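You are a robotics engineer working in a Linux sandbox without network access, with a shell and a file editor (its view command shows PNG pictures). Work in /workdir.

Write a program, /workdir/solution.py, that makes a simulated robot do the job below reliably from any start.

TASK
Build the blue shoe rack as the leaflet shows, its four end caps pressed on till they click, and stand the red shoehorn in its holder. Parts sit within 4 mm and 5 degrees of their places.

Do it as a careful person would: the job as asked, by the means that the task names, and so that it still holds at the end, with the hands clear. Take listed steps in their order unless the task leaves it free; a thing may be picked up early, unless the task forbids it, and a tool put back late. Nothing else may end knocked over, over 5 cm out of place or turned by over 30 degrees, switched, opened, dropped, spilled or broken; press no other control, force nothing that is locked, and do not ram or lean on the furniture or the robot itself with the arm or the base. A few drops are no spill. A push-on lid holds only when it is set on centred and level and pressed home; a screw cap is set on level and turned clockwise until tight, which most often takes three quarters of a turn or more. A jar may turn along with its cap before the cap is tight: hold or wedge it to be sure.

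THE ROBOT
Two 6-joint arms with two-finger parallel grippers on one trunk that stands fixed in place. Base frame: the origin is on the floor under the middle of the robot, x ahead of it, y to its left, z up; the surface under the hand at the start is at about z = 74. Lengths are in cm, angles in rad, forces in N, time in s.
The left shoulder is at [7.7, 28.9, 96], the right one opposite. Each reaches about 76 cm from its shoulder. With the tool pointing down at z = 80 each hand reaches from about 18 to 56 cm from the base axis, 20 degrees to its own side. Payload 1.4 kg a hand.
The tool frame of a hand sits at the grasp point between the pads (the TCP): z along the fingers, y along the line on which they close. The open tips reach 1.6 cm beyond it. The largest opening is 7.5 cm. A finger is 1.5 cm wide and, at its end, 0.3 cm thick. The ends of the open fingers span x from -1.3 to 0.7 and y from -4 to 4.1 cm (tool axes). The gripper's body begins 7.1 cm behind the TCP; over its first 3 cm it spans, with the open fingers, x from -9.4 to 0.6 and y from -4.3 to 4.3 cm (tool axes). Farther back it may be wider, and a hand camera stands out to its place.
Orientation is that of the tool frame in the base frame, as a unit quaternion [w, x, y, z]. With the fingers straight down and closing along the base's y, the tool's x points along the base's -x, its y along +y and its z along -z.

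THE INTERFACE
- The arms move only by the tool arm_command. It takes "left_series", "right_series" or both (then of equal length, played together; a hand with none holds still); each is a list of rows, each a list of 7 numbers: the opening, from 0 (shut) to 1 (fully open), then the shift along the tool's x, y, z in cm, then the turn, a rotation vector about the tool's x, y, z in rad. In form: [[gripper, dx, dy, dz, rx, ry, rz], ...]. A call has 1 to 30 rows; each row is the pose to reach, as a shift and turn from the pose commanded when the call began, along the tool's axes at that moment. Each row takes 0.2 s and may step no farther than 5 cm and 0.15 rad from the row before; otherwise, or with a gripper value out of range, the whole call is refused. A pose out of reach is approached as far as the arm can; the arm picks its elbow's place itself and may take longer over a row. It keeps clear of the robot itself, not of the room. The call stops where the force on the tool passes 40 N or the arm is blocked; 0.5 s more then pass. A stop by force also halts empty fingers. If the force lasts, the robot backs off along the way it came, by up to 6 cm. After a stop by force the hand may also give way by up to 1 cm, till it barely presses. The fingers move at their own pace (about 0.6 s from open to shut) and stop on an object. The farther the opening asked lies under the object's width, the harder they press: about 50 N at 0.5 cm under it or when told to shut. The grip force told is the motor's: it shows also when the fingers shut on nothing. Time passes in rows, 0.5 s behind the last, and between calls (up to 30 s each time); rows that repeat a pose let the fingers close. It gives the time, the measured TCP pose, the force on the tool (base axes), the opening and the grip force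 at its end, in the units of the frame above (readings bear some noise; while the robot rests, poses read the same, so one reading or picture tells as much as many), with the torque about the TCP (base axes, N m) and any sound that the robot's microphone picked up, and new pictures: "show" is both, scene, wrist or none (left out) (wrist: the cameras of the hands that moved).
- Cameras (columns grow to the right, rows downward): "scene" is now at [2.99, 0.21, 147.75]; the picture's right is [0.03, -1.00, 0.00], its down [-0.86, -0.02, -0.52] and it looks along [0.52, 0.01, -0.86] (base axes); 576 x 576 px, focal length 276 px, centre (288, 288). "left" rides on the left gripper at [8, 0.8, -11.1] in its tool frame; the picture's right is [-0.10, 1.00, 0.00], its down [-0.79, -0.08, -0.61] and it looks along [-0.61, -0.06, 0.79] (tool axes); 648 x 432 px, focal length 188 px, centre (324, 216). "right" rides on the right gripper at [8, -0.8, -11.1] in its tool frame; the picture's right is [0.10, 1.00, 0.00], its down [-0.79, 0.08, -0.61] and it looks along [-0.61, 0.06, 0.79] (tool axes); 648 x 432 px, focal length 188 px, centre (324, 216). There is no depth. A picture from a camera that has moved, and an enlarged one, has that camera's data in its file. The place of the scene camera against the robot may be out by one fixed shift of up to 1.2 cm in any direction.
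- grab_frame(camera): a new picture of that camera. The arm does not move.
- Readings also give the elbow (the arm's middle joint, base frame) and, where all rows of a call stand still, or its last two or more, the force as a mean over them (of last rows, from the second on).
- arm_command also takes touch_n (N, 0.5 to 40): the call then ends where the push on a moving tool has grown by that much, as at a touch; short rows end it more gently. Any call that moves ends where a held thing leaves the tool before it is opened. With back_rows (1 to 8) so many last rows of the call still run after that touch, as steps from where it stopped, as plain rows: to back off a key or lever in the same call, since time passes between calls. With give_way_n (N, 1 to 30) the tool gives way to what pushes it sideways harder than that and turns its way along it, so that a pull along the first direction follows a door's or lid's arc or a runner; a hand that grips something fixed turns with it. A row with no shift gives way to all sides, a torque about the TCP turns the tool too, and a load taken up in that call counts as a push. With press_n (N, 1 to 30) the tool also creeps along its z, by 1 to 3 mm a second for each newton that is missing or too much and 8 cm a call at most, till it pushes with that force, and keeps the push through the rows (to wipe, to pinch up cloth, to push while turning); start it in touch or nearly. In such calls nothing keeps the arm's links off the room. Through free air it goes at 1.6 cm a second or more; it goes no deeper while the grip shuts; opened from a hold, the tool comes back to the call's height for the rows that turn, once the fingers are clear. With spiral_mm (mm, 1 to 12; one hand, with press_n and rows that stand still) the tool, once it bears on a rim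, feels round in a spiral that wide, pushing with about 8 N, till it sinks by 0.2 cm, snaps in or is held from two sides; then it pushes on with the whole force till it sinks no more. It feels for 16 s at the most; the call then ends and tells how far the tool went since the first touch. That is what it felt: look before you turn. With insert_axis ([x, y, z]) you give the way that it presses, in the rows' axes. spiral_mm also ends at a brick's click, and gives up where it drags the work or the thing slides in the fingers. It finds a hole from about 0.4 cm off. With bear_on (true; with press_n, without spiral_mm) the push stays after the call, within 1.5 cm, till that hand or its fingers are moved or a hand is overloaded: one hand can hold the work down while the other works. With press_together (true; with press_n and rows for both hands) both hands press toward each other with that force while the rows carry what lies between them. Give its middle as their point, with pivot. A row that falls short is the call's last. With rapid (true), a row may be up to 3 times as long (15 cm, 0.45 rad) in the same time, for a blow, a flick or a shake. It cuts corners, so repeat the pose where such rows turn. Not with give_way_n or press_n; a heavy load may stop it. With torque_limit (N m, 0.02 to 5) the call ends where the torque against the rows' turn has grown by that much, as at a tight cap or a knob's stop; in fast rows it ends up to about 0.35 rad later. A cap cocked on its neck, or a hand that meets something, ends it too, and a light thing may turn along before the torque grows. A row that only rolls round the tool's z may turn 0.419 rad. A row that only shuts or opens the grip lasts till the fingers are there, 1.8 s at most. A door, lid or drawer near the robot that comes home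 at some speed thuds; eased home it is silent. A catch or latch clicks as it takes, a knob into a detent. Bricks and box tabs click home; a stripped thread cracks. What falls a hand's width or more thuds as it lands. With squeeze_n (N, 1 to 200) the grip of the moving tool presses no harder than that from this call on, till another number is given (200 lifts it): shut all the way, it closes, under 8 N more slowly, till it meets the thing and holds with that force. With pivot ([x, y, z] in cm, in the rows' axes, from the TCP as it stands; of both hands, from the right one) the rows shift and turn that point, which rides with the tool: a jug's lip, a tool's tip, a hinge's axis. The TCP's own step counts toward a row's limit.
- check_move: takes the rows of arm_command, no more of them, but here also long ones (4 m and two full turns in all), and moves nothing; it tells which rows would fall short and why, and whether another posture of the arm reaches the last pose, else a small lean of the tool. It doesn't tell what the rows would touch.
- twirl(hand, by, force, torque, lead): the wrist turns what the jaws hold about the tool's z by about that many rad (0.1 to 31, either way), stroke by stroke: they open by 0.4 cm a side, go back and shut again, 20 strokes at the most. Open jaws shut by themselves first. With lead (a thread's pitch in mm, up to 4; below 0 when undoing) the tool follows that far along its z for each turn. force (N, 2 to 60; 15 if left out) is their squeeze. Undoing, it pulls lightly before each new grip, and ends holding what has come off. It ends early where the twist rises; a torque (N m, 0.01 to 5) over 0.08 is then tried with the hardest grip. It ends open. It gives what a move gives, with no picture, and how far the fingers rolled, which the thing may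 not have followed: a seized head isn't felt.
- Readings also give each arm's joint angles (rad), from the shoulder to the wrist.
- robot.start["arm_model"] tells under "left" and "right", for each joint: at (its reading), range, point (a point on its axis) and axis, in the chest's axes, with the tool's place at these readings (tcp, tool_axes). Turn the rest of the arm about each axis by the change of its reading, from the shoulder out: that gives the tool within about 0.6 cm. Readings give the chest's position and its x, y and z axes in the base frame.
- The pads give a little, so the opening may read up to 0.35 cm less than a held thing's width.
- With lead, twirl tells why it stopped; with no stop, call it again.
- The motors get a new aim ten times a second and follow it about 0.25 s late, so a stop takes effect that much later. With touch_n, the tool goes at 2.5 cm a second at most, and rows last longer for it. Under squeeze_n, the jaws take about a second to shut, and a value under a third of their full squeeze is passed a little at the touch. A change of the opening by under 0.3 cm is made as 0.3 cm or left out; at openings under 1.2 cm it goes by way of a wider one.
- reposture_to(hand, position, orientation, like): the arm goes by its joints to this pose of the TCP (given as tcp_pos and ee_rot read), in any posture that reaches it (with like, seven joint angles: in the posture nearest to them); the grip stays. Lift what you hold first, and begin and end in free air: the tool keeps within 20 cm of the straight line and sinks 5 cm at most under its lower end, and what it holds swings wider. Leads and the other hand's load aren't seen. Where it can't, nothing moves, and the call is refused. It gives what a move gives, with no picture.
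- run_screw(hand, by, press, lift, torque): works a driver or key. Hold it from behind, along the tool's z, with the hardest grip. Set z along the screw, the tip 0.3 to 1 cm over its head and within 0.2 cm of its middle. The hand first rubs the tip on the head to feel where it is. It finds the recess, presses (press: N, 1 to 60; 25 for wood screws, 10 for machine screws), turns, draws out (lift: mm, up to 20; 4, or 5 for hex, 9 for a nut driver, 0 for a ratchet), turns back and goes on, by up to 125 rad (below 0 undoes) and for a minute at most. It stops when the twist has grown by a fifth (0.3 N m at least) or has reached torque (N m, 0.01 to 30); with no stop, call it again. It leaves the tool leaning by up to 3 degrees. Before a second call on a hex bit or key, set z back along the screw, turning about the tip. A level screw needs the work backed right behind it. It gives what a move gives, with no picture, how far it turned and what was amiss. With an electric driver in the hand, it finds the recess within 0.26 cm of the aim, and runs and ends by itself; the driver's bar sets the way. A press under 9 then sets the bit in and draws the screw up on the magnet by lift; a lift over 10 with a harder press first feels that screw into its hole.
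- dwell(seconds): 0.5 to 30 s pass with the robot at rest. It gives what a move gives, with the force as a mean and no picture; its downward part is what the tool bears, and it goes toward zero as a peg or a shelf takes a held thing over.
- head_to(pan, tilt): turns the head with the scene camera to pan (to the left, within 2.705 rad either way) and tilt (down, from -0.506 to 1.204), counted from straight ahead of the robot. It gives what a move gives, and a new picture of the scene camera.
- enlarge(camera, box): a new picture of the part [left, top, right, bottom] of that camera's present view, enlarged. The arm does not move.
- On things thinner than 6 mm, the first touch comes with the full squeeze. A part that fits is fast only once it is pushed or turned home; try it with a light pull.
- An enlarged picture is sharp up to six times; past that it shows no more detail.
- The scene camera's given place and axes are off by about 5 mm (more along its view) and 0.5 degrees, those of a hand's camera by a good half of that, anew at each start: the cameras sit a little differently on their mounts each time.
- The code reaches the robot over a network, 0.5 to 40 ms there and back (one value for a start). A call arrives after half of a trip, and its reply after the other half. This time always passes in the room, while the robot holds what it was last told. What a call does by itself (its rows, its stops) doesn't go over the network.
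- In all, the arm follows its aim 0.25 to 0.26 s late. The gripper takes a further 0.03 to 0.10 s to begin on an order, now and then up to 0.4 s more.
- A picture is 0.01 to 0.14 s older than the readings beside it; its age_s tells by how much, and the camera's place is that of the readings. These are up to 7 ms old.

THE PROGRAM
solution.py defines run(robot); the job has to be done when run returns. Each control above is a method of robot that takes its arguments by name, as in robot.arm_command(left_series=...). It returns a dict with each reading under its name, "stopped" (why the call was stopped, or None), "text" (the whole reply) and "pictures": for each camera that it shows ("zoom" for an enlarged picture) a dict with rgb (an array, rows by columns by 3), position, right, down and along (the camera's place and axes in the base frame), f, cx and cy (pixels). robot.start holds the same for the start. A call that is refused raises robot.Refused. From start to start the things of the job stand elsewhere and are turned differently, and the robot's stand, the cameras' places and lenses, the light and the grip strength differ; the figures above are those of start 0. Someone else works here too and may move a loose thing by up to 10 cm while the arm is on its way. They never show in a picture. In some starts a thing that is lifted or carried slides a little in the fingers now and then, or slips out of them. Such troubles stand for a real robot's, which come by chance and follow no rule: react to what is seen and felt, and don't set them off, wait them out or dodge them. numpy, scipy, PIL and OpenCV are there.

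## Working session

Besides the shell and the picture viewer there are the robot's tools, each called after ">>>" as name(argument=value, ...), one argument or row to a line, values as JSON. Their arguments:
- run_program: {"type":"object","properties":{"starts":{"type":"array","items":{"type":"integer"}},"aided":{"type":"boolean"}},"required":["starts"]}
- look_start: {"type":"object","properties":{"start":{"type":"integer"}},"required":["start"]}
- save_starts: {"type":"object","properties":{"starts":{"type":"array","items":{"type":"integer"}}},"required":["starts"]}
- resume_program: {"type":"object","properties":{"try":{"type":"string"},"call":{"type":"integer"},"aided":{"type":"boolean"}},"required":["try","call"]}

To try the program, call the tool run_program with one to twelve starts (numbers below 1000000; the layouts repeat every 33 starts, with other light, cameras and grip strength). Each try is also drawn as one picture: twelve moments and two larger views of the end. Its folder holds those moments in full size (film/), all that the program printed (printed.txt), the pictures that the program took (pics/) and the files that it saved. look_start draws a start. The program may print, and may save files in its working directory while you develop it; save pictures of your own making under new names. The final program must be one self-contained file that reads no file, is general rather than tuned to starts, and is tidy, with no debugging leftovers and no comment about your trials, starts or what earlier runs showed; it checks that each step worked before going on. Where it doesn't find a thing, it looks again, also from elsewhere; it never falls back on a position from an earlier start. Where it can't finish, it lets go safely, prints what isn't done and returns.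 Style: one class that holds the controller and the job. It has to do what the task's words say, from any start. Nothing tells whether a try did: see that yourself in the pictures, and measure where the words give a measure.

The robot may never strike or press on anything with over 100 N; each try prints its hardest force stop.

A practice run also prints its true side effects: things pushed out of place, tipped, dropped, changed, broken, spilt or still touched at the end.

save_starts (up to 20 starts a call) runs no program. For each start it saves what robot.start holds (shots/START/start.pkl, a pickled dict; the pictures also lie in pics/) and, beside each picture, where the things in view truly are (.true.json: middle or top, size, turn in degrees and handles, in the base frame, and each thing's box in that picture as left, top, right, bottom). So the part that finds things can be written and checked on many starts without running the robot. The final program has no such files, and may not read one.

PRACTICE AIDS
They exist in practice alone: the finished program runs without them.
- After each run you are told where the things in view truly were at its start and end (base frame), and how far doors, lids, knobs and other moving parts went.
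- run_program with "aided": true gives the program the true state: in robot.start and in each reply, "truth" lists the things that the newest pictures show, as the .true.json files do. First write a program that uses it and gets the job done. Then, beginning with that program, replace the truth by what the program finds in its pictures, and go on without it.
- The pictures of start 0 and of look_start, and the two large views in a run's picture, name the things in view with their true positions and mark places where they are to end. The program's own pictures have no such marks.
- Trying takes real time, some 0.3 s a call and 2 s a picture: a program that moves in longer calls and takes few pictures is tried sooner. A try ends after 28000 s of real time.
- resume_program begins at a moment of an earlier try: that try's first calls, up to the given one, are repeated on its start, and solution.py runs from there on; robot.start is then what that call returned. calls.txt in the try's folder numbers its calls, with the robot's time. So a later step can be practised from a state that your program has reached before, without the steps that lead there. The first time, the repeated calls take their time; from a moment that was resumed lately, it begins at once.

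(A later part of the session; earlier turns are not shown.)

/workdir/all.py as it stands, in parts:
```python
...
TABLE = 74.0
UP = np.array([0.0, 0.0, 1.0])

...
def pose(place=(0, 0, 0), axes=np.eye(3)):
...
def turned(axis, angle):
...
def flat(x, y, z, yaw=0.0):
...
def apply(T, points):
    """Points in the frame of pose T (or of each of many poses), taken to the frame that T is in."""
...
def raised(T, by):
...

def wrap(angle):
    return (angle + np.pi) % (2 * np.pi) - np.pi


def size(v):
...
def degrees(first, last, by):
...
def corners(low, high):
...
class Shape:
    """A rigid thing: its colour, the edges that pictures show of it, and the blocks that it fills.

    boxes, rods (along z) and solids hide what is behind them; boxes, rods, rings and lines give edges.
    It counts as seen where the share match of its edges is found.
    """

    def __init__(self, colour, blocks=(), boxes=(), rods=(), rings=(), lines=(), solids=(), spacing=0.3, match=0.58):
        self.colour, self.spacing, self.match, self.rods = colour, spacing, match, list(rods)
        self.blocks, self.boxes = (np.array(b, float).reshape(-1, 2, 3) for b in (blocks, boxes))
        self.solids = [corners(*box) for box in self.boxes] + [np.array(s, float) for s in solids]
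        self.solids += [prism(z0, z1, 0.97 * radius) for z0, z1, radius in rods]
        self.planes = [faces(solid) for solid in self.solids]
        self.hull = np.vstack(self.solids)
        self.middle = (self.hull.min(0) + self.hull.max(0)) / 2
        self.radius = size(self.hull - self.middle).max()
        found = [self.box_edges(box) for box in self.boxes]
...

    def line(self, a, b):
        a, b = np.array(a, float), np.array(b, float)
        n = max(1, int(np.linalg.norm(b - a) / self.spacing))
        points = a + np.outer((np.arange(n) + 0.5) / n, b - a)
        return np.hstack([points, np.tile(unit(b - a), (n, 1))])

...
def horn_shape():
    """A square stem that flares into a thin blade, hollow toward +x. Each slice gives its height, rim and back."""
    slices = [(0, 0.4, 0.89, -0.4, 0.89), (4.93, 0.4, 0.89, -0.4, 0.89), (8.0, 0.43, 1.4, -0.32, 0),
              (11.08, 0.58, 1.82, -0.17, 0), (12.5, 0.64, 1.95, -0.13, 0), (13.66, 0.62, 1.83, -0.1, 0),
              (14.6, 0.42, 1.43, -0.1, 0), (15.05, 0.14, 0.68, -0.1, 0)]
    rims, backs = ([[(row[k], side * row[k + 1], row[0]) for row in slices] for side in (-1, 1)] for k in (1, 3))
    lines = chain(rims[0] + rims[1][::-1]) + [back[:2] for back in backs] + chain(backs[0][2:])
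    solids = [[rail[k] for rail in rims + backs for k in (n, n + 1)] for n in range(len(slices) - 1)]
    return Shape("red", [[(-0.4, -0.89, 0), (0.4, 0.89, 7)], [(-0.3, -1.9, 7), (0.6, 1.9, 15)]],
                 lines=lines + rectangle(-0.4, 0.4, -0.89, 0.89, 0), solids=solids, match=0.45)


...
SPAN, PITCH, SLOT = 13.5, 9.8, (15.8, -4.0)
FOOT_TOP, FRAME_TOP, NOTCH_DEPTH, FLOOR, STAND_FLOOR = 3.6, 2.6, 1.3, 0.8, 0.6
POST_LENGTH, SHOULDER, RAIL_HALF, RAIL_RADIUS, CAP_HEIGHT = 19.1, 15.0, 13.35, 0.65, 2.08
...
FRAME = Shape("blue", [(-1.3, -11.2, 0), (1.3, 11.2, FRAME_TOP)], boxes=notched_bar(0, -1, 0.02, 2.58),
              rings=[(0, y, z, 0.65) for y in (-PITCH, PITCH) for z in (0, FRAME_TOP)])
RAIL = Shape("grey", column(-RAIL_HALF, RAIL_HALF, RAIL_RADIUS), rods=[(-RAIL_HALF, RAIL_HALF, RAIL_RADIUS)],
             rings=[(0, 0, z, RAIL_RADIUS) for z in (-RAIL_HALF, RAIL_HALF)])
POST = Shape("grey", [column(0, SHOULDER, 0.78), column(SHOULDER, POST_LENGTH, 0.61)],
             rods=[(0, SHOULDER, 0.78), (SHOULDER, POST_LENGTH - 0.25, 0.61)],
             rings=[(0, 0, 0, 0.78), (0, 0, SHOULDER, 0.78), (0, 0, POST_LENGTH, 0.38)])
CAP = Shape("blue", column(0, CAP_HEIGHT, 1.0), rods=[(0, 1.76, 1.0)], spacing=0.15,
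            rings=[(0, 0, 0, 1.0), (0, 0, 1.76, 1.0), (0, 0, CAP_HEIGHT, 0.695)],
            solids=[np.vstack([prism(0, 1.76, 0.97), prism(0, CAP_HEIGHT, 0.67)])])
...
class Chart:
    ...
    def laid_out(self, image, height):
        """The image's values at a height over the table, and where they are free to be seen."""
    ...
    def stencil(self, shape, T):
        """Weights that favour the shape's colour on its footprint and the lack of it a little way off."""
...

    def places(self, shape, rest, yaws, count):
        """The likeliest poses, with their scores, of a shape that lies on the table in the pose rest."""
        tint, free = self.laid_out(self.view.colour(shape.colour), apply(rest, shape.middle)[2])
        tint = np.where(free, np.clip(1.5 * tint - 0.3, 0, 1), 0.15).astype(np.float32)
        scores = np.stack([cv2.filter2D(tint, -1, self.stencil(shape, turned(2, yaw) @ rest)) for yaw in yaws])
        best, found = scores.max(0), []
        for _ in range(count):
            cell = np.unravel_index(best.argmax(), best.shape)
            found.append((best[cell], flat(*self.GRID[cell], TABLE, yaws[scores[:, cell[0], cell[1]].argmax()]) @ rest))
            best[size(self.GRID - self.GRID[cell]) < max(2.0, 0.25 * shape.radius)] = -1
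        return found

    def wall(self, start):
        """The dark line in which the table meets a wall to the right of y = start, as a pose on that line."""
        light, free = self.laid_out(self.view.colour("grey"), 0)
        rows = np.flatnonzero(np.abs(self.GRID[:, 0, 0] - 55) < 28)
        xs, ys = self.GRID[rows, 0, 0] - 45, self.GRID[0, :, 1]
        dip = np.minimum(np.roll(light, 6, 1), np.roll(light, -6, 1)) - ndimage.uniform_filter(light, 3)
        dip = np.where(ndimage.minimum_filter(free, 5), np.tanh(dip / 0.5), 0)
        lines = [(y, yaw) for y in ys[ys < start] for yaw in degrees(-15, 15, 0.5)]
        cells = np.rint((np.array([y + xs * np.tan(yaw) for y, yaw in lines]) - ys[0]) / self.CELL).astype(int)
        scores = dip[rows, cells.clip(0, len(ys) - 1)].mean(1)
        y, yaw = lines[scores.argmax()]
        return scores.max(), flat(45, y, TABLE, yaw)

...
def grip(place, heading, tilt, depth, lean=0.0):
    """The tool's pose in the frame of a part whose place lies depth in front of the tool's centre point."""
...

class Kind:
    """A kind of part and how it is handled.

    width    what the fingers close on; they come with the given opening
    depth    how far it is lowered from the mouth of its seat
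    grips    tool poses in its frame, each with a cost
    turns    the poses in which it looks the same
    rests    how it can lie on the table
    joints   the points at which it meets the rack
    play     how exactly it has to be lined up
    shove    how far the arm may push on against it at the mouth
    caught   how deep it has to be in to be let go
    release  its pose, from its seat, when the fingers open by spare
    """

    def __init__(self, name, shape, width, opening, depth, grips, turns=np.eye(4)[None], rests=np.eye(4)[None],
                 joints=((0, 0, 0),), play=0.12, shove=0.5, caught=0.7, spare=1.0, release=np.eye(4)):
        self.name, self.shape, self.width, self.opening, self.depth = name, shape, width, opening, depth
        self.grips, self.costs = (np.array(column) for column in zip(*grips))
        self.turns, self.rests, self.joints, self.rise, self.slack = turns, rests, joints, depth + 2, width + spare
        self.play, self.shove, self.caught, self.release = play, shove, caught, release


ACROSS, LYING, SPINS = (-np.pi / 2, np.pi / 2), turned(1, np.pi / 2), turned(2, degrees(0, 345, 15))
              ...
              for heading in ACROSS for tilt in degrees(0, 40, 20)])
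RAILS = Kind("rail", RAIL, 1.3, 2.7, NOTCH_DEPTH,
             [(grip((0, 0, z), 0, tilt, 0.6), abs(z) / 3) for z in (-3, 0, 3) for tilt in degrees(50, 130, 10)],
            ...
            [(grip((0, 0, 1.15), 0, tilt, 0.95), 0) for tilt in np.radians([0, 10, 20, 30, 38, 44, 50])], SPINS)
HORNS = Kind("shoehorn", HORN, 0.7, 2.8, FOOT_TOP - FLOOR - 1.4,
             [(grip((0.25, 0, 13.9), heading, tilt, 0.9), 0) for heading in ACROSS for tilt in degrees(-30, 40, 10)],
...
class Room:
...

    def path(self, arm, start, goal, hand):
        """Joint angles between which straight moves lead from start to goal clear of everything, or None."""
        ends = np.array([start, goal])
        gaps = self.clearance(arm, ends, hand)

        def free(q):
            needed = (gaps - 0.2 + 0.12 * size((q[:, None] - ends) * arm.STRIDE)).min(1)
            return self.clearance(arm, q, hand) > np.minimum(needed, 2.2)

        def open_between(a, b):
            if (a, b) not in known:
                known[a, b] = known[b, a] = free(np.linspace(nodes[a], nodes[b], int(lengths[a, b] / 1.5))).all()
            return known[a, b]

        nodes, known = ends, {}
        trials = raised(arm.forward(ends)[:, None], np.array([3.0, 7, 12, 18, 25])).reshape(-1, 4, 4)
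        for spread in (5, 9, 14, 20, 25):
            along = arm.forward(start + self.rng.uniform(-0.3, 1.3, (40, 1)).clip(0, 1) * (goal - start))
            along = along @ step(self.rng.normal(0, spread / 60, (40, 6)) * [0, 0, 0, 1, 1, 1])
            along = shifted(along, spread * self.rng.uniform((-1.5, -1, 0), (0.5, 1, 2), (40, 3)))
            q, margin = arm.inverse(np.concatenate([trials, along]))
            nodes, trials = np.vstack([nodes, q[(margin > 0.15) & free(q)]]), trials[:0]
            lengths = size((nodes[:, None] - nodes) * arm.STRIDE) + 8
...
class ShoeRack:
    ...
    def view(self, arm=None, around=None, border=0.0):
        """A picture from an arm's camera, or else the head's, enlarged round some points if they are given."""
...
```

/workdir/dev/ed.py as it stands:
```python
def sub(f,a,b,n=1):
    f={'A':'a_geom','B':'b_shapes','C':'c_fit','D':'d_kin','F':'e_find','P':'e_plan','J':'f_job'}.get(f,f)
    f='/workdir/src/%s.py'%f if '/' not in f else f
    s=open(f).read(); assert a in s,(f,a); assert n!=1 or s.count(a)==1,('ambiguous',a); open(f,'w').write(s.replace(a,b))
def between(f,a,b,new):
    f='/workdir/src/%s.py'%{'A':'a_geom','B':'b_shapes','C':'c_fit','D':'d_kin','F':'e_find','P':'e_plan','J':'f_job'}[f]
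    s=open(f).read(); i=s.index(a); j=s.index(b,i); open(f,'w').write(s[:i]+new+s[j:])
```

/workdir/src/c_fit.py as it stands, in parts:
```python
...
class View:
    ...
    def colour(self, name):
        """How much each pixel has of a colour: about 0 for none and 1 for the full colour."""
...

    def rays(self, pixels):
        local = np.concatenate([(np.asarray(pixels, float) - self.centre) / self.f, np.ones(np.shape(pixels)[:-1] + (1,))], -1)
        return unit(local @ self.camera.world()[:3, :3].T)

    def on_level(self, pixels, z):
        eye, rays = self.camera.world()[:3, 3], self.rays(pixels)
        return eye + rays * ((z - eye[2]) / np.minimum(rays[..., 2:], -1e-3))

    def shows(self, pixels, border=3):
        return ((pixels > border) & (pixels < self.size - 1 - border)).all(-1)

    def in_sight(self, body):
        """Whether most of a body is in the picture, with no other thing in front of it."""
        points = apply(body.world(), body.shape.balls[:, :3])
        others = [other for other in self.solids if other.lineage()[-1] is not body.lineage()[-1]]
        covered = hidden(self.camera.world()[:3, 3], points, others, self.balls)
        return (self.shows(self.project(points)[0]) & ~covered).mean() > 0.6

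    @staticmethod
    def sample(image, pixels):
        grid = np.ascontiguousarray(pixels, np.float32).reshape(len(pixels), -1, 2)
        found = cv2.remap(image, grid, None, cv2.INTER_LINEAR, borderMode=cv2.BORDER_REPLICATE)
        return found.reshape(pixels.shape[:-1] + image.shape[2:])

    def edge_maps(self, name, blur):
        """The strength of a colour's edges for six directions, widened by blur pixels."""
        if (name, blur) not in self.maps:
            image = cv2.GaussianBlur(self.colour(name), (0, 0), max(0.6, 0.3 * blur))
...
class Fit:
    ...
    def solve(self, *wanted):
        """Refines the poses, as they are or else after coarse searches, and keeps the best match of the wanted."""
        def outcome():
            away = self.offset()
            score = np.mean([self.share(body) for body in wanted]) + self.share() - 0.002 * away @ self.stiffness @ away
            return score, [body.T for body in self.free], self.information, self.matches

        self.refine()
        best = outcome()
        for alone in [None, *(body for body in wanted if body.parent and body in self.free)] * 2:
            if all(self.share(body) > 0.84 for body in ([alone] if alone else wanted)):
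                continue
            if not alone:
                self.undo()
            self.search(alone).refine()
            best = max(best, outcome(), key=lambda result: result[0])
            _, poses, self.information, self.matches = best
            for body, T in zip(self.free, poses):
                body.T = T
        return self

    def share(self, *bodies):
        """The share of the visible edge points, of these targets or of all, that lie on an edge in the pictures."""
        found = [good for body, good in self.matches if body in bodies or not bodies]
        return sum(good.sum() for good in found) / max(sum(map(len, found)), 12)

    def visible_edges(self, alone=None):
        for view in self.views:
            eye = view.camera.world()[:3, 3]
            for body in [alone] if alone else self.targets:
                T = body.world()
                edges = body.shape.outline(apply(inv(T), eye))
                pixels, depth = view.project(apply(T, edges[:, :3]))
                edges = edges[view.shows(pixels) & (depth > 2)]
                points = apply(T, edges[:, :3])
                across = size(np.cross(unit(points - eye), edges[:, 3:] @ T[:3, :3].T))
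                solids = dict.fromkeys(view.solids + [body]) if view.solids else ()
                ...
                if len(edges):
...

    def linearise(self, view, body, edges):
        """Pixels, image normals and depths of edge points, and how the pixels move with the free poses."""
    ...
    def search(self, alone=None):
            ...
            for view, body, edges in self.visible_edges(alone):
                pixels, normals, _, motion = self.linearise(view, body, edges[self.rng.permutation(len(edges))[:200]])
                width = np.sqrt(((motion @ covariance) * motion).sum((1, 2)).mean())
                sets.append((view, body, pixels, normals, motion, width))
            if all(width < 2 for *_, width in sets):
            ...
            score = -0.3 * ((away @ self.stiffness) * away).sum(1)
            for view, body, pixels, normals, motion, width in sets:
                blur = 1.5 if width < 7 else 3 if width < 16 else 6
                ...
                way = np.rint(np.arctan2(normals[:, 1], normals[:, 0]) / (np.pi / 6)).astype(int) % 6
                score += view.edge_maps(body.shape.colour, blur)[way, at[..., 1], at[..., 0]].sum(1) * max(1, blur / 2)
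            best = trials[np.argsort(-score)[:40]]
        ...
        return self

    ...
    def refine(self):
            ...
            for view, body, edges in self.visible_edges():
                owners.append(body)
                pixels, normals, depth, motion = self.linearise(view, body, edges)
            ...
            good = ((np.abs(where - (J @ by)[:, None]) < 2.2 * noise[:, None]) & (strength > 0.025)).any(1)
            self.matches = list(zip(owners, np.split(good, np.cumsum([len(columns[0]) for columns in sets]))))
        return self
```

```bash
cd /workdir/dev; python3 - <<'E'
from ed import *
# ---- geometry
sub('A','''def wrap(angle):''','''def roll_of(T):
    """How far a pose is tipped from upright about its own y."""
    return np.copysign(np.arccos(np.clip(T[2, 2], -1, 1)), -T[2, 0])


def wrap(angle):''')
sub('A','''UP = np.array''','''QUARTER = np.pi / 2
UP = np.array''')
# ---- shapes
sub('B','''    It counts as seen where the share match of its edges is found.
    """

    def __init__(self, colour, blocks=(), boxes=(), rods=(), rings=(), lines=(), solids=(), spacing=0.3, match=0.58):
        self.colour, self.spacing, self.match, self.rods = colour, spacing, match, list(rods)''','''    It counts as seen where the share match of its edges is found. It can lie tipped by each of rolls about its y.
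    """

    def __init__(self, colour, blocks=(), boxes=(), rods=(), rings=(), lines=(), solids=(), spacing=0.3, match=0.58, rolls=(0,)):
        self.colour, self.spacing, self.match, self.rods, self.rolls = colour, spacing, match, list(rods), rolls''')
sub('B','''    def line(self, a, b):''','''    def resting(self, roll):
        """The pose in which the shape, tipped by roll, touches the level z = 0."""
        T = turned(1, roll) @ pose(-self.middle * UP)
        return raised(T, -min(apply(T, corners(*block))[:, 2].min() for block in self.blocks))

    def weights(self, edges):
        """How much each edge point tells: the few crosswise ones of a slender thing fix where it ends."""
        extent = np.ptp(self.hull, axis=0)
        crosswise = np.abs(edges[:, 3 + extent.argmax()]) < 0.5
        return 1 + crosswise * (extent.max() / np.median(extent) // 6)

    def line(self, a, b):''')
sub('B','''for z in (0, FRAME_TOP)])''','''for z in (0, FRAME_TOP)], rolls=(0, QUARTER, -QUARTER, np.pi))''')
sub('B','''for z in (-RAIL_HALF, RAIL_HALF)])''','''for z in (-RAIL_HALF, RAIL_HALF)], rolls=(QUARTER,))''')
sub('B','''(0, 0, POST_LENGTH, 0.38)])''','''(0, 0, POST_LENGTH, 0.38)], rolls=(QUARTER,))''')
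sub('B','''rods=[(0, 1.76, 1.0)], spacing=0.15,
            rings=[(0, 0, 0, 1.0),''','''rods=[(0, 1.76, 1.0)], spacing=0.15, rolls=(0, QUARTER, np.pi),
            rings=[(0, 0, 0, 0.66), (0, 0, 0, 1.0),''')
sub('B','solids=solids, match=0.45)','solids=solids, match=0.45, rolls=(QUARTER, -QUARTER))')
# ---- fit
between('C','    def on_level(','    def shows(','')
between('C','    def rays(','    def shows(','')
between('C','    def in_sight(','    @staticmethod\n    def sample','')
sub('C','''            score = np.mean([self.share(body) for body in wanted]) + self.share()''','''            score = np.mean([self.share(body, weighted=True) for body in wanted]) + self.share()''')
sub('C','''            if all(self.share(body) > 0.84 for''','''            if all(self.share(body, weighted=True) > 0.84 for''')
between('C','    def share(','    def visible_edges(','''    def share(self, *bodies, weighted=False):
        """The share of the visible edge points, of these targets or of all, that lie on an edge in the pictures."""
        sets = [(good, weights ** weighted) for body, weights, good in self.matches if body in bodies or not bodies]
        return sum(good @ weights for good, weights in sets) / max(sum(weights.sum() for _, weights in sets), 12)

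''')
sub('C','''                pixels, normals, _, motion = self.linearise(view, body, edges[self.rng.permutation(len(edges))[:200]])
                width = np.sqrt(((motion @ covariance) * motion).sum((1, 2)).mean())
                sets.append((view, body, pixels, normals, motion, width))''','''                edges = self.rng.permutation(edges)[:200]
                pixels, normals, _, motion = self.linearise(view, body, edges)
                width = np.sqrt(((motion @ covariance) * motion).sum((1, 2)).mean())
                sets.append((view, body.shape, edges, pixels, normals, motion, width))''')
sub('C','''            for view, body, pixels, normals, motion, width in sets:''','''            for view, shape, edges, pixels, normals, motion, width in sets:''')
sub('C','''view.edge_maps(body.shape.colour, blur)[way, at[..., 1], at[..., 0]].sum(1) * max(1, blur / 2)''','''view.edge_maps(shape.colour, blur)[way, at[..., 1], at[..., 0]] @ shape.weights(edges) * max(1, blur / 2)''')
sub('C','owners.append(body)','owners.append((body, body.shape.weights(edges)))')
sub('C','''            self.matches = list(zip(owners, np.split(good, np.cumsum([len(columns[0]) for columns in sets]))))''','''            good = np.split(good, np.cumsum([len(weights) for _, weights in owners]))
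            self.matches = [(*owner, found) for owner, found in zip(owners, good)]''')
# ---- chart
between('F','    def places(','    def wall(','''    def likeness(self, colour, height):
        """How much each cell looks like a thing of a colour. Grey things stand out by being lighter or darker."""
        tint, free = self.laid_out(self.view.colour(colour), height)
        if colour == "grey":
            tint = ndimage.maximum_filter(np.abs(tint - ndimage.median_filter(tint, 13)), 2) / 0.35
        return np.where(free, np.clip(1.5 * tint - 0.3, 0, 1), 0.15).astype(np.float32)

    def places(self, shape, count, allowed):
        """The likeliest level poses on the table for a shape to lie in, among the allowed cells."""
        rest, yaws = shape.resting(shape.rolls[0]), [0.0] if shape is CAP else degrees(0, 177, 3)
        tint = self.likeness(shape.colour, apply(rest, shape.middle)[2])
        scores = np.stack([cv2.filter2D(tint, -1, self.stencil(shape, turned(2, yaw) @ rest)) for yaw in yaws])
        best = scores.max(0) * allowed
        for _ in range(count):
            cell = np.unravel_index(best.argmax(), best.shape)
            if best[cell] > 0.2:
                place = flat(*self.GRID[cell], TABLE, yaws[scores[:, cell[0], cell[1]].argmax()])
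                reach = np.maximum(np.ptp(apply(rest, shape.hull), axis=0)[:2] / 4, 1.8)
                best[size((self.GRID - self.GRID[cell]) @ place[:2, :2] / reach) < 1] = 0
                yield place

''')
# ---- grips
sub('P','''class Kind:''','''def shallow(radius, tilt):
    """The depth of a grip on a lying rod that keeps the finger tips just off the table."""
    return 1.65 - (radius - 0.2 - 0.55 * abs(np.cos(tilt))) / abs(np.sin(tilt))


def rail_grips():
    firm = [(grip((0, 0, z), 0, tilt, 0.6), abs(z) / 3) for z in (-3, 0, 3) for tilt in degrees(50, 130, 10)]
    lying = [(grip((0, 0, z), 0, tilt, shallow(RAIL_RADIUS, tilt)), 6 + abs(z) / 2)
             for z in (-6, -3, 0, 3, 6) for tilt in degrees(50, 130, 20)]
    return firm + lying


def post_grips():
    firm = [(grip((0, 0, z), 0, np.radians(tilt), 0.3), 4 * (z > SHOULDER))
            for z, tilt in ((17.1, 15), (17.1, 30), (13.6, 28), (13.2, 36), (12.4, 44), (11.5, 51), (11, 58))]
    lying = [(grip((0, 0, z), 0, tilt, shallow(0.78, tilt)), 6 + abs(z - 11) / 2)
             for z in (7, 11, 13.5) for tilt in np.radians([-58, -45, 56, 63, 70, 90, 110, 130])]
    return firm + lying


def frame_grips():
    """Across an upright frame, across one that lies on another face, and by a tooth of one that lies far off."""
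    upright = [(grip((0, y, 1.42), heading, tilt, 0.8 + 1.7 * abs(lean), lean), (y / 6) ** 2 + (6 + 8 * abs(lean)) * (lean != 0))
               for y in (-7.8, -4, 0, 4, 7.8) for heading in ACROSS for tilt in degrees(-20, 50, 10)
               for lean in np.radians([-25, -15, 0, 15, 25])]
    tipped = [(grip((0, y, FRAME_TOP / 2), heading, tilt, 1.55, -roll), 12 + (y / 4) ** 2)
              for y in (-7.8, -4, 0, 4, 7.8) for heading in ACROSS for tilt in degrees(-15, 45, 15) for roll in FRAME.rolls[1:]]
    tooth = [(grip((x, y, z), heading, np.radians(tilt), 1.65), 8 + abs(y) / 4) for y in (-4, 0, 4)
             for x, z, heading, tilt in ((-0.6, 2.05, 0, 45), (-0.55, 2.1, 0, 55), (-0.5, 2.1, 0, 65),
                                         (-1.7, 2.1, np.pi, 45), (-1.6, 2.43, np.pi, 55), (-1.53, 2.68, np.pi, 62))]
    return upright + tipped + tooth


class Kind:''')
sub('P','''    rests    how it can lie on the table
''','')
sub('P','''turns=np.eye(4)[None], rests=np.eye(4)[None],
                 joints=((0, 0, 0),), play''','''turns=np.eye(4)[None], joints=((0, 0, 0),),
                 play''')
sub('P','self.turns, self.rests, self.joints, self.rise, self.slack = turns, rests, joints,','self.turns, self.joints, self.rise, self.slack = turns, joints,')
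between('P','RAILS = Kind(','HORNS = Kind(','''RAILS = Kind("rail", RAIL, 1.3, 2.7, NOTCH_DEPTH, rail_grips(), np.concatenate([SPINS, turned(0, np.pi) @ SPINS]),
             joints=[(0, 0, -RAIL_HALF), (0, 0, RAIL_HALF)])
POSTS = Kind("post", POST, 1.5, 3.3, FOOT_TOP - FLOOR, post_grips(), SPINS, play=0.07, shove=0.27, caught=1.1)
FRAMES = Kind("side frame", FRAME, 2.59, 3.85, POST_LENGTH - SHOULDER, frame_grips(),
              joints=[(0, -PITCH, 0), (0, PITCH, 0)], caught=1.4)
CAPS = Kind("end cap", CAP, 2.0, 3.8, POST_LENGTH - SHOULDER - FRAME_TOP,
            [(grip((0, 0, 1.15), 0, tilt, 0.95), 0) for tilt in np.radians([0, 10, 20, 30, 38, 44, 50])]
            + [(grip((0, 0, 1.05), 0, tilt, 1.1), 4) for tilt in degrees(58, 340, 20)], SPINS)
''')
sub('P','''    def path(self, arm, start, goal, hand):
        """Joint angles between which straight moves lead from start to goal clear of everything, or None."""''','''    def path(self, arm, start, goal, hand, berth):
        """Joint angles between which straight moves lead from start to goal, giving everything a berth, or None."""''')
sub('P','np.minimum(needed, 2.2)','np.minimum(needed, berth)')
sub('P','''        nodes, known = ends, {}''','''        nodes, known = np.vstack([ends, arm.PARK]), {}''')
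E
grep -n "rests\|in_sight\|on_level\|\.rays" ../src/*.py
```

```text
../src/e_plan.py:83:    """The place T, in the foot's frame, of a part of a kind. It rests on parts of the kind bearer, or on the foot."""
../src/f_job.py:252:            if view.in_sight(body) and not self.observe([self.view(None, body.hull(), 4)], [body]):
../src/f_job.py:298:        spots = flat(x, y, TABLE, yaw) @ part.kind.rests[0]
```

```bash
cd /workdir && ls && wc -l src/* dev/*.py && cat src/a_geom.py src/b_shapes.py
```

```text
__pycache__
all.py
dev
old
pics
runs
shots
solution.py
src
start0
   124 src/a_geom.py
   172 src/b_shapes.py
   340 src/c_fit.py
   158 src/d_kin.py
    78 src/e_find.py
   205 src/e_plan.py
   672 src/f_job.py
    43 dev/base.py
   143 dev/debug.py
    59 dev/dims.py
    47 dev/dims2.py
    14 dev/e1.py
   241 dev/e2.py
    46 dev/e3.py
    51 dev/e_post.py
    28 dev/e_rep.py
     7 dev/ed.py
    37 dev/exp.py
    20 dev/f1.py
    14 dev/h1.py
    17 dev/h2.py
    29 dev/kin_fit.py
    33 dev/lint.py
    10 dev/load.py
    12 dev/mont.py
     6 dev/o.py
    22 dev/p1.py
    35 dev/pk.py
     3 dev/pk2.py
    10 dev/q1.py
    13 dev/q2.py
    10 dev/q3.py
    10 dev/q4.py
    23 dev/r1.py
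    15 dev/r2.py
     5 dev/r3.py
    18 dev/rect.py
    16 dev/t1.py
    43 dev/t10.py
    21 dev/t2.py
    15 dev/t3.py
    24 dev/t4.py
    17 dev/t5.py
    24 dev/t6.py
    27 dev/t7.py
    25 dev/t8.py
    20 dev/t9.py
    16 dev/vis.py
    26 dev/x1.py
    18 dev/x1p.py
    11 dev/x1q.py
  3073 total
"""Builds the blue shoe rack of the leaflet and stands the shoehorn in its holder.

Every part is found by fitting its outline to the camera pictures, and is steered to its seat by
what the cameras see. Lengths are in cm, angles in rad, poses are 4 x 4 matrices.
"""
import contextlib
import itertools
import re
from collections import namedtuple

import cv2
import numpy as np
from scipy import ndimage
from scipy.linalg import block_diag
from scipy.sparse import csgraph, csr_matrix
from scipy.spatial import ConvexHull
from scipy.spatial.transform import Rotation

TABLE = 74.0
QUARTER = np.pi / 2
UP = np.array([0.0, 0.0, 1.0])


# ---------------------------------------------------------------- poses

def turn(vector):
    return Rotation.from_rotvec(vector).as_matrix()


def spin(axis, angle):
    """Turns about a coordinate axis, for an array of angles."""
    angle = np.asarray(angle, float)
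    R = np.zeros(angle.shape + (3, 3))
    i, j = (axis + 1) % 3, (axis + 2) % 3
    R[..., axis, axis] = 1
    R[..., i, i] = R[..., j, j] = np.cos(angle)
    R[..., j, i], R[..., i, j] = np.sin(angle), -np.sin(angle)
    return R


def pose(place=(0, 0, 0), axes=np.eye(3)):
    place = np.asarray(place, float)
    T = np.zeros(np.broadcast_shapes(place.shape[:-1], axes.shape[:-2]) + (4, 4))
    T[..., :3, :3], T[..., :3, 3], T[..., 3, 3] = axes, place, 1
    return T


def turned(axis, angle):
    return pose(axes=spin(axis, angle))


def flat(x, y, z, yaw=0.0):
    return pose(np.stack(np.broadcast_arrays(x, y, z), -1), spin(2, yaw))


def inv(T):
    return np.linalg.inv(T)


def apply(T, points):
    """Points in the frame of pose T (or of each of many poses), taken to the frame that T is in."""
    points = np.asarray(points, float)
    return points @ np.swapaxes(T[..., :3, :3], -1, -2) + (T[:3, 3] if T.ndim == 2 else T[..., None, :3, 3])


def step(twist):
    return pose(twist[..., :3], turn(twist[..., 3:]))


def gap(A, B):
    """The shift and turn from pose A to pose B, in A's axes."""
    D = inv(A) @ B
    return np.concatenate([D[..., :3, 3], Rotation.from_matrix(D[..., :3, :3]).as_rotvec()], -1)


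def between(A, B, shift, angle):
    """Poses that lead straight from A to B, B included, in steps of at most a shift and an angle."""
    way = gap(A, B)
    count = int(max(size(way[:3]) / shift, size(way[3:]) / angle)) + 1
    return list(A @ step(np.outer(np.arange(1, count + 1) / count, way)))


def adjoint(T):
    """Takes small shifts and turns of the frame T to the frame that T is in."""
    R = T[:3, :3]
    return np.block([[R, np.cross(T[:3, 3], R.T).T], [np.zeros((3, 3)), R]])


def shifted(T, by):
    return pose(T[..., :3, 3] + by, T[..., :3, :3])


def raised(T, by):
    return shifted(T, np.multiply.outer(by, UP))


def yaw_of(T):
    return np.arctan2(T[..., 1, 0], T[..., 0, 0])


def roll_of(T):
    """How far a pose is tipped from upright about its own y."""
    return np.copysign(np.arccos(np.clip(T[2, 2], -1, 1)), -T[2, 0])


def wrap(angle):
    return (angle + np.pi) % (2 * np.pi) - np.pi


def size(v):
    return np.linalg.norm(v, axis=-1)


def unit(v):
    return np.asarray(v, float) / np.maximum(size(v), 1e-9)[..., None]


def tool(place, yaw=0.0, tilt=0.0):
    """A tool pose with the fingers down, leaning by tilt toward the heading yaw, closing across it."""
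    return pose(place, spin(2, yaw) @ spin(1, -np.asarray(tilt)) @ np.diag([-1.0, 1.0, -1.0]))


def degrees(first, last, by):
    return np.radians(np.arange(first, last + by / 2, by))

# ---------------------------------------------------------------- shapes

def corners(low, high):
    return np.array(list(itertools.product(*zip(low, high))), float)


def prism(z0, z1, radius, sides=12):
    a = np.arange(sides) * 2 * np.pi / sides
    return np.array([[radius * np.cos(t), radius * np.sin(t), z] for z in (z0, z1) for t in a])


def faces(points):
    """The planes that bound the convex hull of the points."""
    return np.unique(np.round(ConvexHull(points).equations, 5), axis=0)


class Shape:
    """A rigid thing: its colour, the edges that pictures show of it, and the blocks that it fills.

    boxes, rods (along z) and solids hide what is behind them; boxes, rods, rings and lines give edges.
    It counts as seen where the share match of its edges is found. It can lie tipped by each of rolls about its y.
    """

    def __init__(self, colour, blocks=(), boxes=(), rods=(), rings=(), lines=(), solids=(), spacing=0.3, match=0.58, rolls=(0,)):
        self.colour, self.spacing, self.match, self.rods, self.rolls = colour, spacing, match, list(rods), rolls
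        self.blocks, self.boxes = (np.array(b, float).reshape(-1, 2, 3) for b in (blocks, boxes))
        self.solids = [corners(*box) for box in self.boxes] + [np.array(s, float) for s in solids]
        self.solids += [prism(z0, z1, 0.97 * radius) for z0, z1, radius in rods]
        self.planes = [faces(solid) for solid in self.solids]
        self.hull = np.vstack(self.solids)
        self.middle = (self.hull.min(0) + self.hull.max(0)) / 2
        self.radius = size(self.hull - self.middle).max()
        found = [self.box_edges(box) for box in self.boxes]
        found += [self.line(*ends) for ends in lines] + [self.ring(*ring) for ring in rings]
        self.edges = np.vstack(found + [np.zeros((0, 6))])
        self.edges = self.edges[np.unique(np.round(self.edges[:, :3], 2), axis=0, return_index=True)[1]]
        self.balls = np.vstack([self.balls_in(*block) for block in self.blocks] + [np.zeros((0, 4))])

    @staticmethod
    def balls_in(low, high):
        """Balls (x, y, z, radius) that fill a block."""
        radius = (high - low).min() / 2
        rows = [np.linspace(a + radius, b - radius, int(np.ceil((b - a - 2 * radius) / max(radius, 1.2) - 1e-6)) + 1)
                for a, b in zip(low, high)]
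        return np.array([(*centre, radius) for centre in itertools.product(*rows)])

    def resting(self, roll):
        """The pose in which the shape, tipped by roll, touches the level z = 0."""
        T = turned(1, roll) @ pose(-self.middle * UP)
        return raised(T, -min(apply(T, corners(*block))[:, 2].min() for block in self.blocks))

    def weights(self, edges):
        """How much each edge point tells: the few crosswise ones of a slender thing fix where it ends."""
        extent = np.ptp(self.hull, axis=0)
        crosswise = np.abs(edges[:, 3 + extent.argmax()]) < 0.5
        return 1 + crosswise * (extent.max() / np.median(extent) // 6)

    def line(self, a, b):
        a, b = np.array(a, float), np.array(b, float)
        n = max(1, int(np.linalg.norm(b - a) / self.spacing))
        points = a + np.outer((np.arange(n) + 0.5) / n, b - a)
        return np.hstack([points, np.tile(unit(b - a), (n, 1))])

    def ring(self, x, y, z, radius):
        a = np.linspace(0, 2 * np.pi, max(12, int(10 * radius / self.spacing)), endpoint=False)
        return np.stack([x + radius * np.cos(a), y + radius * np.sin(a), z + 0 * a, -np.sin(a), np.cos(a), 0 * a], 1)

    def box_edges(self, box):
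        """Those stretches of a box's edges that are edges of the whole shape."""
        found = []
        for a, b in itertools.combinations(corners(*box), 2):
            if np.count_nonzero(a != b) == 1:
                edge, (u, v) = self.line(a, b), np.eye(3)[a == b] * 0.02
                probes = edge[:, None, None, :3] + np.array([u + v, u - v, v - u, -u - v])[:, None]
                inside = ((probes > self.boxes[:, 0]) & (probes < self.boxes[:, 1])).all(3).any(2)
                found.append(edge[inside.sum(1) % 2 == 1])
        return np.vstack(found)

    def outline(self, eye):
        """Points and directions of all edges, with the rods' flanks as seen from the eye."""
        found, reach, heading = [self.edges], np.hypot(*eye[:2]), np.arctan2(eye[1], eye[0])
        for z0, z1, radius in self.rods:
            for side in (-1, 1) if reach > 1.3 * radius else ():
                a = heading + side * np.arccos(radius / reach)
                x, y = radius * np.cos(a), radius * np.sin(a)
                found.append(self.line((x, y, z0), (x, y, z1)))
        return np.vstack(found)


def notched_bar(x, inward, low, high):
    """The boxes of a bar along y at x whose four notches open upward and toward inward."""
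    back, front = sorted((x, x - 1.285 * inward)), sorted((x, x + 1.285 * inward))
    ends = [-11.17] + [y + side * 0.72 for y in NOTCHES for side in (-1, 1)] + [11.17]
    floor = high - NOTCH_DEPTH
    boxes = [[(back[0], -11.17, low), (back[1], 11.17, high)], [(front[0], -11.17, low), (front[1], 11.17, floor)]]
    return boxes + [[(front[0], a, floor), (front[1], b, high)] for a, b in zip(ends[::2], ends[1::2])]


def rectangle(x0, x1, y0, y1, z):
    loop = [(x0, y0, z), (x1, y0, z), (x1, y1, z), (x0, y1, z)]
    return list(zip(loop, loop[1:] + loop[:1]))


def column(z0, z1, radius):
    return [(-radius, -radius, z0), (radius, radius, z1)]


def chain(points):
    return list(zip(points, points[1:]))


def comb(x):
    """The boxes of one of the two combs in which the rails come."""
    ends = [-12.56] + [y + side * 0.775 for y in TRAY_SLOTS for side in (-1, 1)] + [12.56]
    teeth = [[(x - 0.775, a, 1.35), (x + 0.775, b, 2.08)] for a, b in zip(ends[::2], ends[1::2])]
    return teeth + [[(x - 0.775, -12.56, 0), (x + 0.775, 12.56, 1.35)]]


def horn_shape():
    """A square stem that flares into a thin blade, hollow toward +x. Each slice gives its height, rim and back."""
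    slices = [(0, 0.4, 0.89, -0.4, 0.89), (4.93, 0.4, 0.89, -0.4, 0.89), (8.0, 0.43, 1.4, -0.32, 0),
              (11.08, 0.58, 1.82, -0.17, 0), (12.5, 0.64, 1.95, -0.13, 0), (13.66, 0.62, 1.83, -0.1, 0),
              (14.6, 0.42, 1.43, -0.1, 0), (15.05, 0.14, 0.68, -0.1, 0)]
    rims, backs = ([[(row[k], side * row[k + 1], row[0]) for row in slices] for side in (-1, 1)] for k in (1, 3))
    lines = chain(rims[0] + rims[1][::-1]) + [back[:2] for back in backs] + chain(backs[0][2:])
    solids = [[rail[k] for rail in rims + backs for k in (n, n + 1)] for n in range(len(slices) - 1)]
    return Shape("red", [[(-0.4, -0.89, 0), (0.4, 0.89, 7)], [(-0.3, -1.9, 7), (0.6, 1.9, 15)]],
                 lines=lines + rectangle(-0.4, 0.4, -0.89, 0.89, 0), solids=solids, match=0.45, rolls=(QUARTER, -QUARTER))


def finger_shape(side):
    slices = [(1.65, -0.6, 0.28), (0.3, -1.8, 0.45), (-0.9, -3.0, 0.85), (-5, -9.3, 2.9), (-6.3, -9.3, 2.9)]
    solids = [[(x, side * y, z) for z, back, thick in part for x in (0.7, back) for y in (0, thick)]
              for part in (slices[:3], slices[2:])]
    outline = [(0.99, 1.29, -3.3), (0.61, 0.745, -0.9), (0.78, 0.4, 0.3), (0.65, 0.277, 1.6), (0.65, 0, 1.6),
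               (-0.43, 0, 1.6), (-1.62, 0, 0.3), (-2.39, 0, -0.9), (-3.6, 0, -2.8)]
    return Shape("grey", solids=solids, lines=chain([(x, side * y, z) for x, y, z in outline]), spacing=0.12)


NOTCHES = (-6.0, -2.0, 2.0, 6.0)
SPAN, PITCH, SLOT = 13.5, 9.8, (15.8, -4.0)
FOOT_TOP, FRAME_TOP, NOTCH_DEPTH, FLOOR, STAND_FLOOR = 3.6, 2.6, 1.3, 0.8, 0.6
POST_LENGTH, SHOULDER, RAIL_HALF, RAIL_RADIUS, CAP_HEIGHT = 19.1, 15.0, 13.35, 0.65, 2.08
TRAY_SLOTS = (np.arange(8) - 3.5) * 3.1
STAND_SLOTS = (np.arange(5) - 2) * 4.7
HOLES = [(x, y) for x in (-SPAN, SPAN) for y in (-PITCH, PITCH)]

CROSSBARS = [[(1.285 - SPAN, y - 1.045, 0.09), (SPAN - 1.285, y + 1.045, 1.17)] for y in (-PITCH, PITCH)]
HOLDER = [(SPAN + 1.285, -5.56, 0.09), (16.71, -2.44, 3.52)]
FOOT = Shape("blue", [[(x - 1.3, -11.2, 0), (x + 1.3, 11.2, FOOT_TOP)] for x in (-SPAN, SPAN)] + CROSSBARS + [HOLDER],
             boxes=notched_bar(SPAN, -1, 0.09, 3.57) + notched_bar(-SPAN, 1, 0.09, 3.57) + CROSSBARS + [HOLDER],
             rings=[(x, y, FOOT_TOP, 0.85) for x, y in HOLES],
             lines=rectangle(SLOT[0] - 0.485, SLOT[0] + 0.485, SLOT[1] - 0.985, SLOT[1] + 0.985, 3.54))
FRAME = Shape("blue", [(-1.3, -11.2, 0), (1.3, 11.2, FRAME_TOP)], boxes=notched_bar(0, -1, 0.02, 2.58),
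              rings=[(0, y, z, 0.65) for y in (-PITCH, PITCH) for z in (0, FRAME_TOP)], rolls=(0, QUARTER, -QUARTER, np.pi))
RAIL = Shape("grey", column(-RAIL_HALF, RAIL_HALF, RAIL_RADIUS), rods=[(-RAIL_HALF, RAIL_HALF, RAIL_RADIUS)],
             rings=[(0, 0, z, RAIL_RADIUS) for z in (-RAIL_HALF, RAIL_HALF)], rolls=(QUARTER,))
POST = Shape("grey", [column(0, SHOULDER, 0.78), column(SHOULDER, POST_LENGTH, 0.61)],
             rods=[(0, SHOULDER, 0.78), (SHOULDER, POST_LENGTH - 0.25, 0.61)],
             rings=[(0, 0, 0, 0.78), (0, 0, SHOULDER, 0.78), (0, 0, POST_LENGTH, 0.38)], rolls=(QUARTER,))
CAP = Shape("blue", column(0, CAP_HEIGHT, 1.0), rods=[(0, 1.76, 1.0)], spacing=0.15, rolls=(0, QUARTER, np.pi),
            rings=[(0, 0, 0, 0.66), (0, 0, 0, 1.0), (0, 0, 1.76, 1.0), (0, 0, CAP_HEIGHT, 0.695)],
            solids=[np.vstack([prism(0, 1.76, 0.97), prism(0, CAP_HEIGHT, 0.67)])])
HORN = horn_shape()
TRAY_BARS = [[(-8.725, a, 0), (8.725, b, 0.85)] for a, b in ((-12.56, -11.18), (11.18, 12.56))]
TRAY = Shape("wood", [[(x - 0.775, -12.56, 0), (x + 0.775, 12.56, 2.08)] for x in (-9.5, 9.5)] + TRAY_BARS,
             boxes=comb(-9.5) + comb(9.5) + TRAY_BARS)
STAND_BOX = [(-11.4, -2.4, 0), (11.4, 2.4, 2.97)]
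STAND = Shape("wood", STAND_BOX, boxes=STAND_BOX)
HAND = Shape("grey", solids=[corners((-9.4, -4.4, -8.4), (0.8, 4.4, -6.0)), prism(-18, -8, 3.0) - [4.4, 0, 0]])
FINGERS = [finger_shape(side) for side in (-1, 1)]
```

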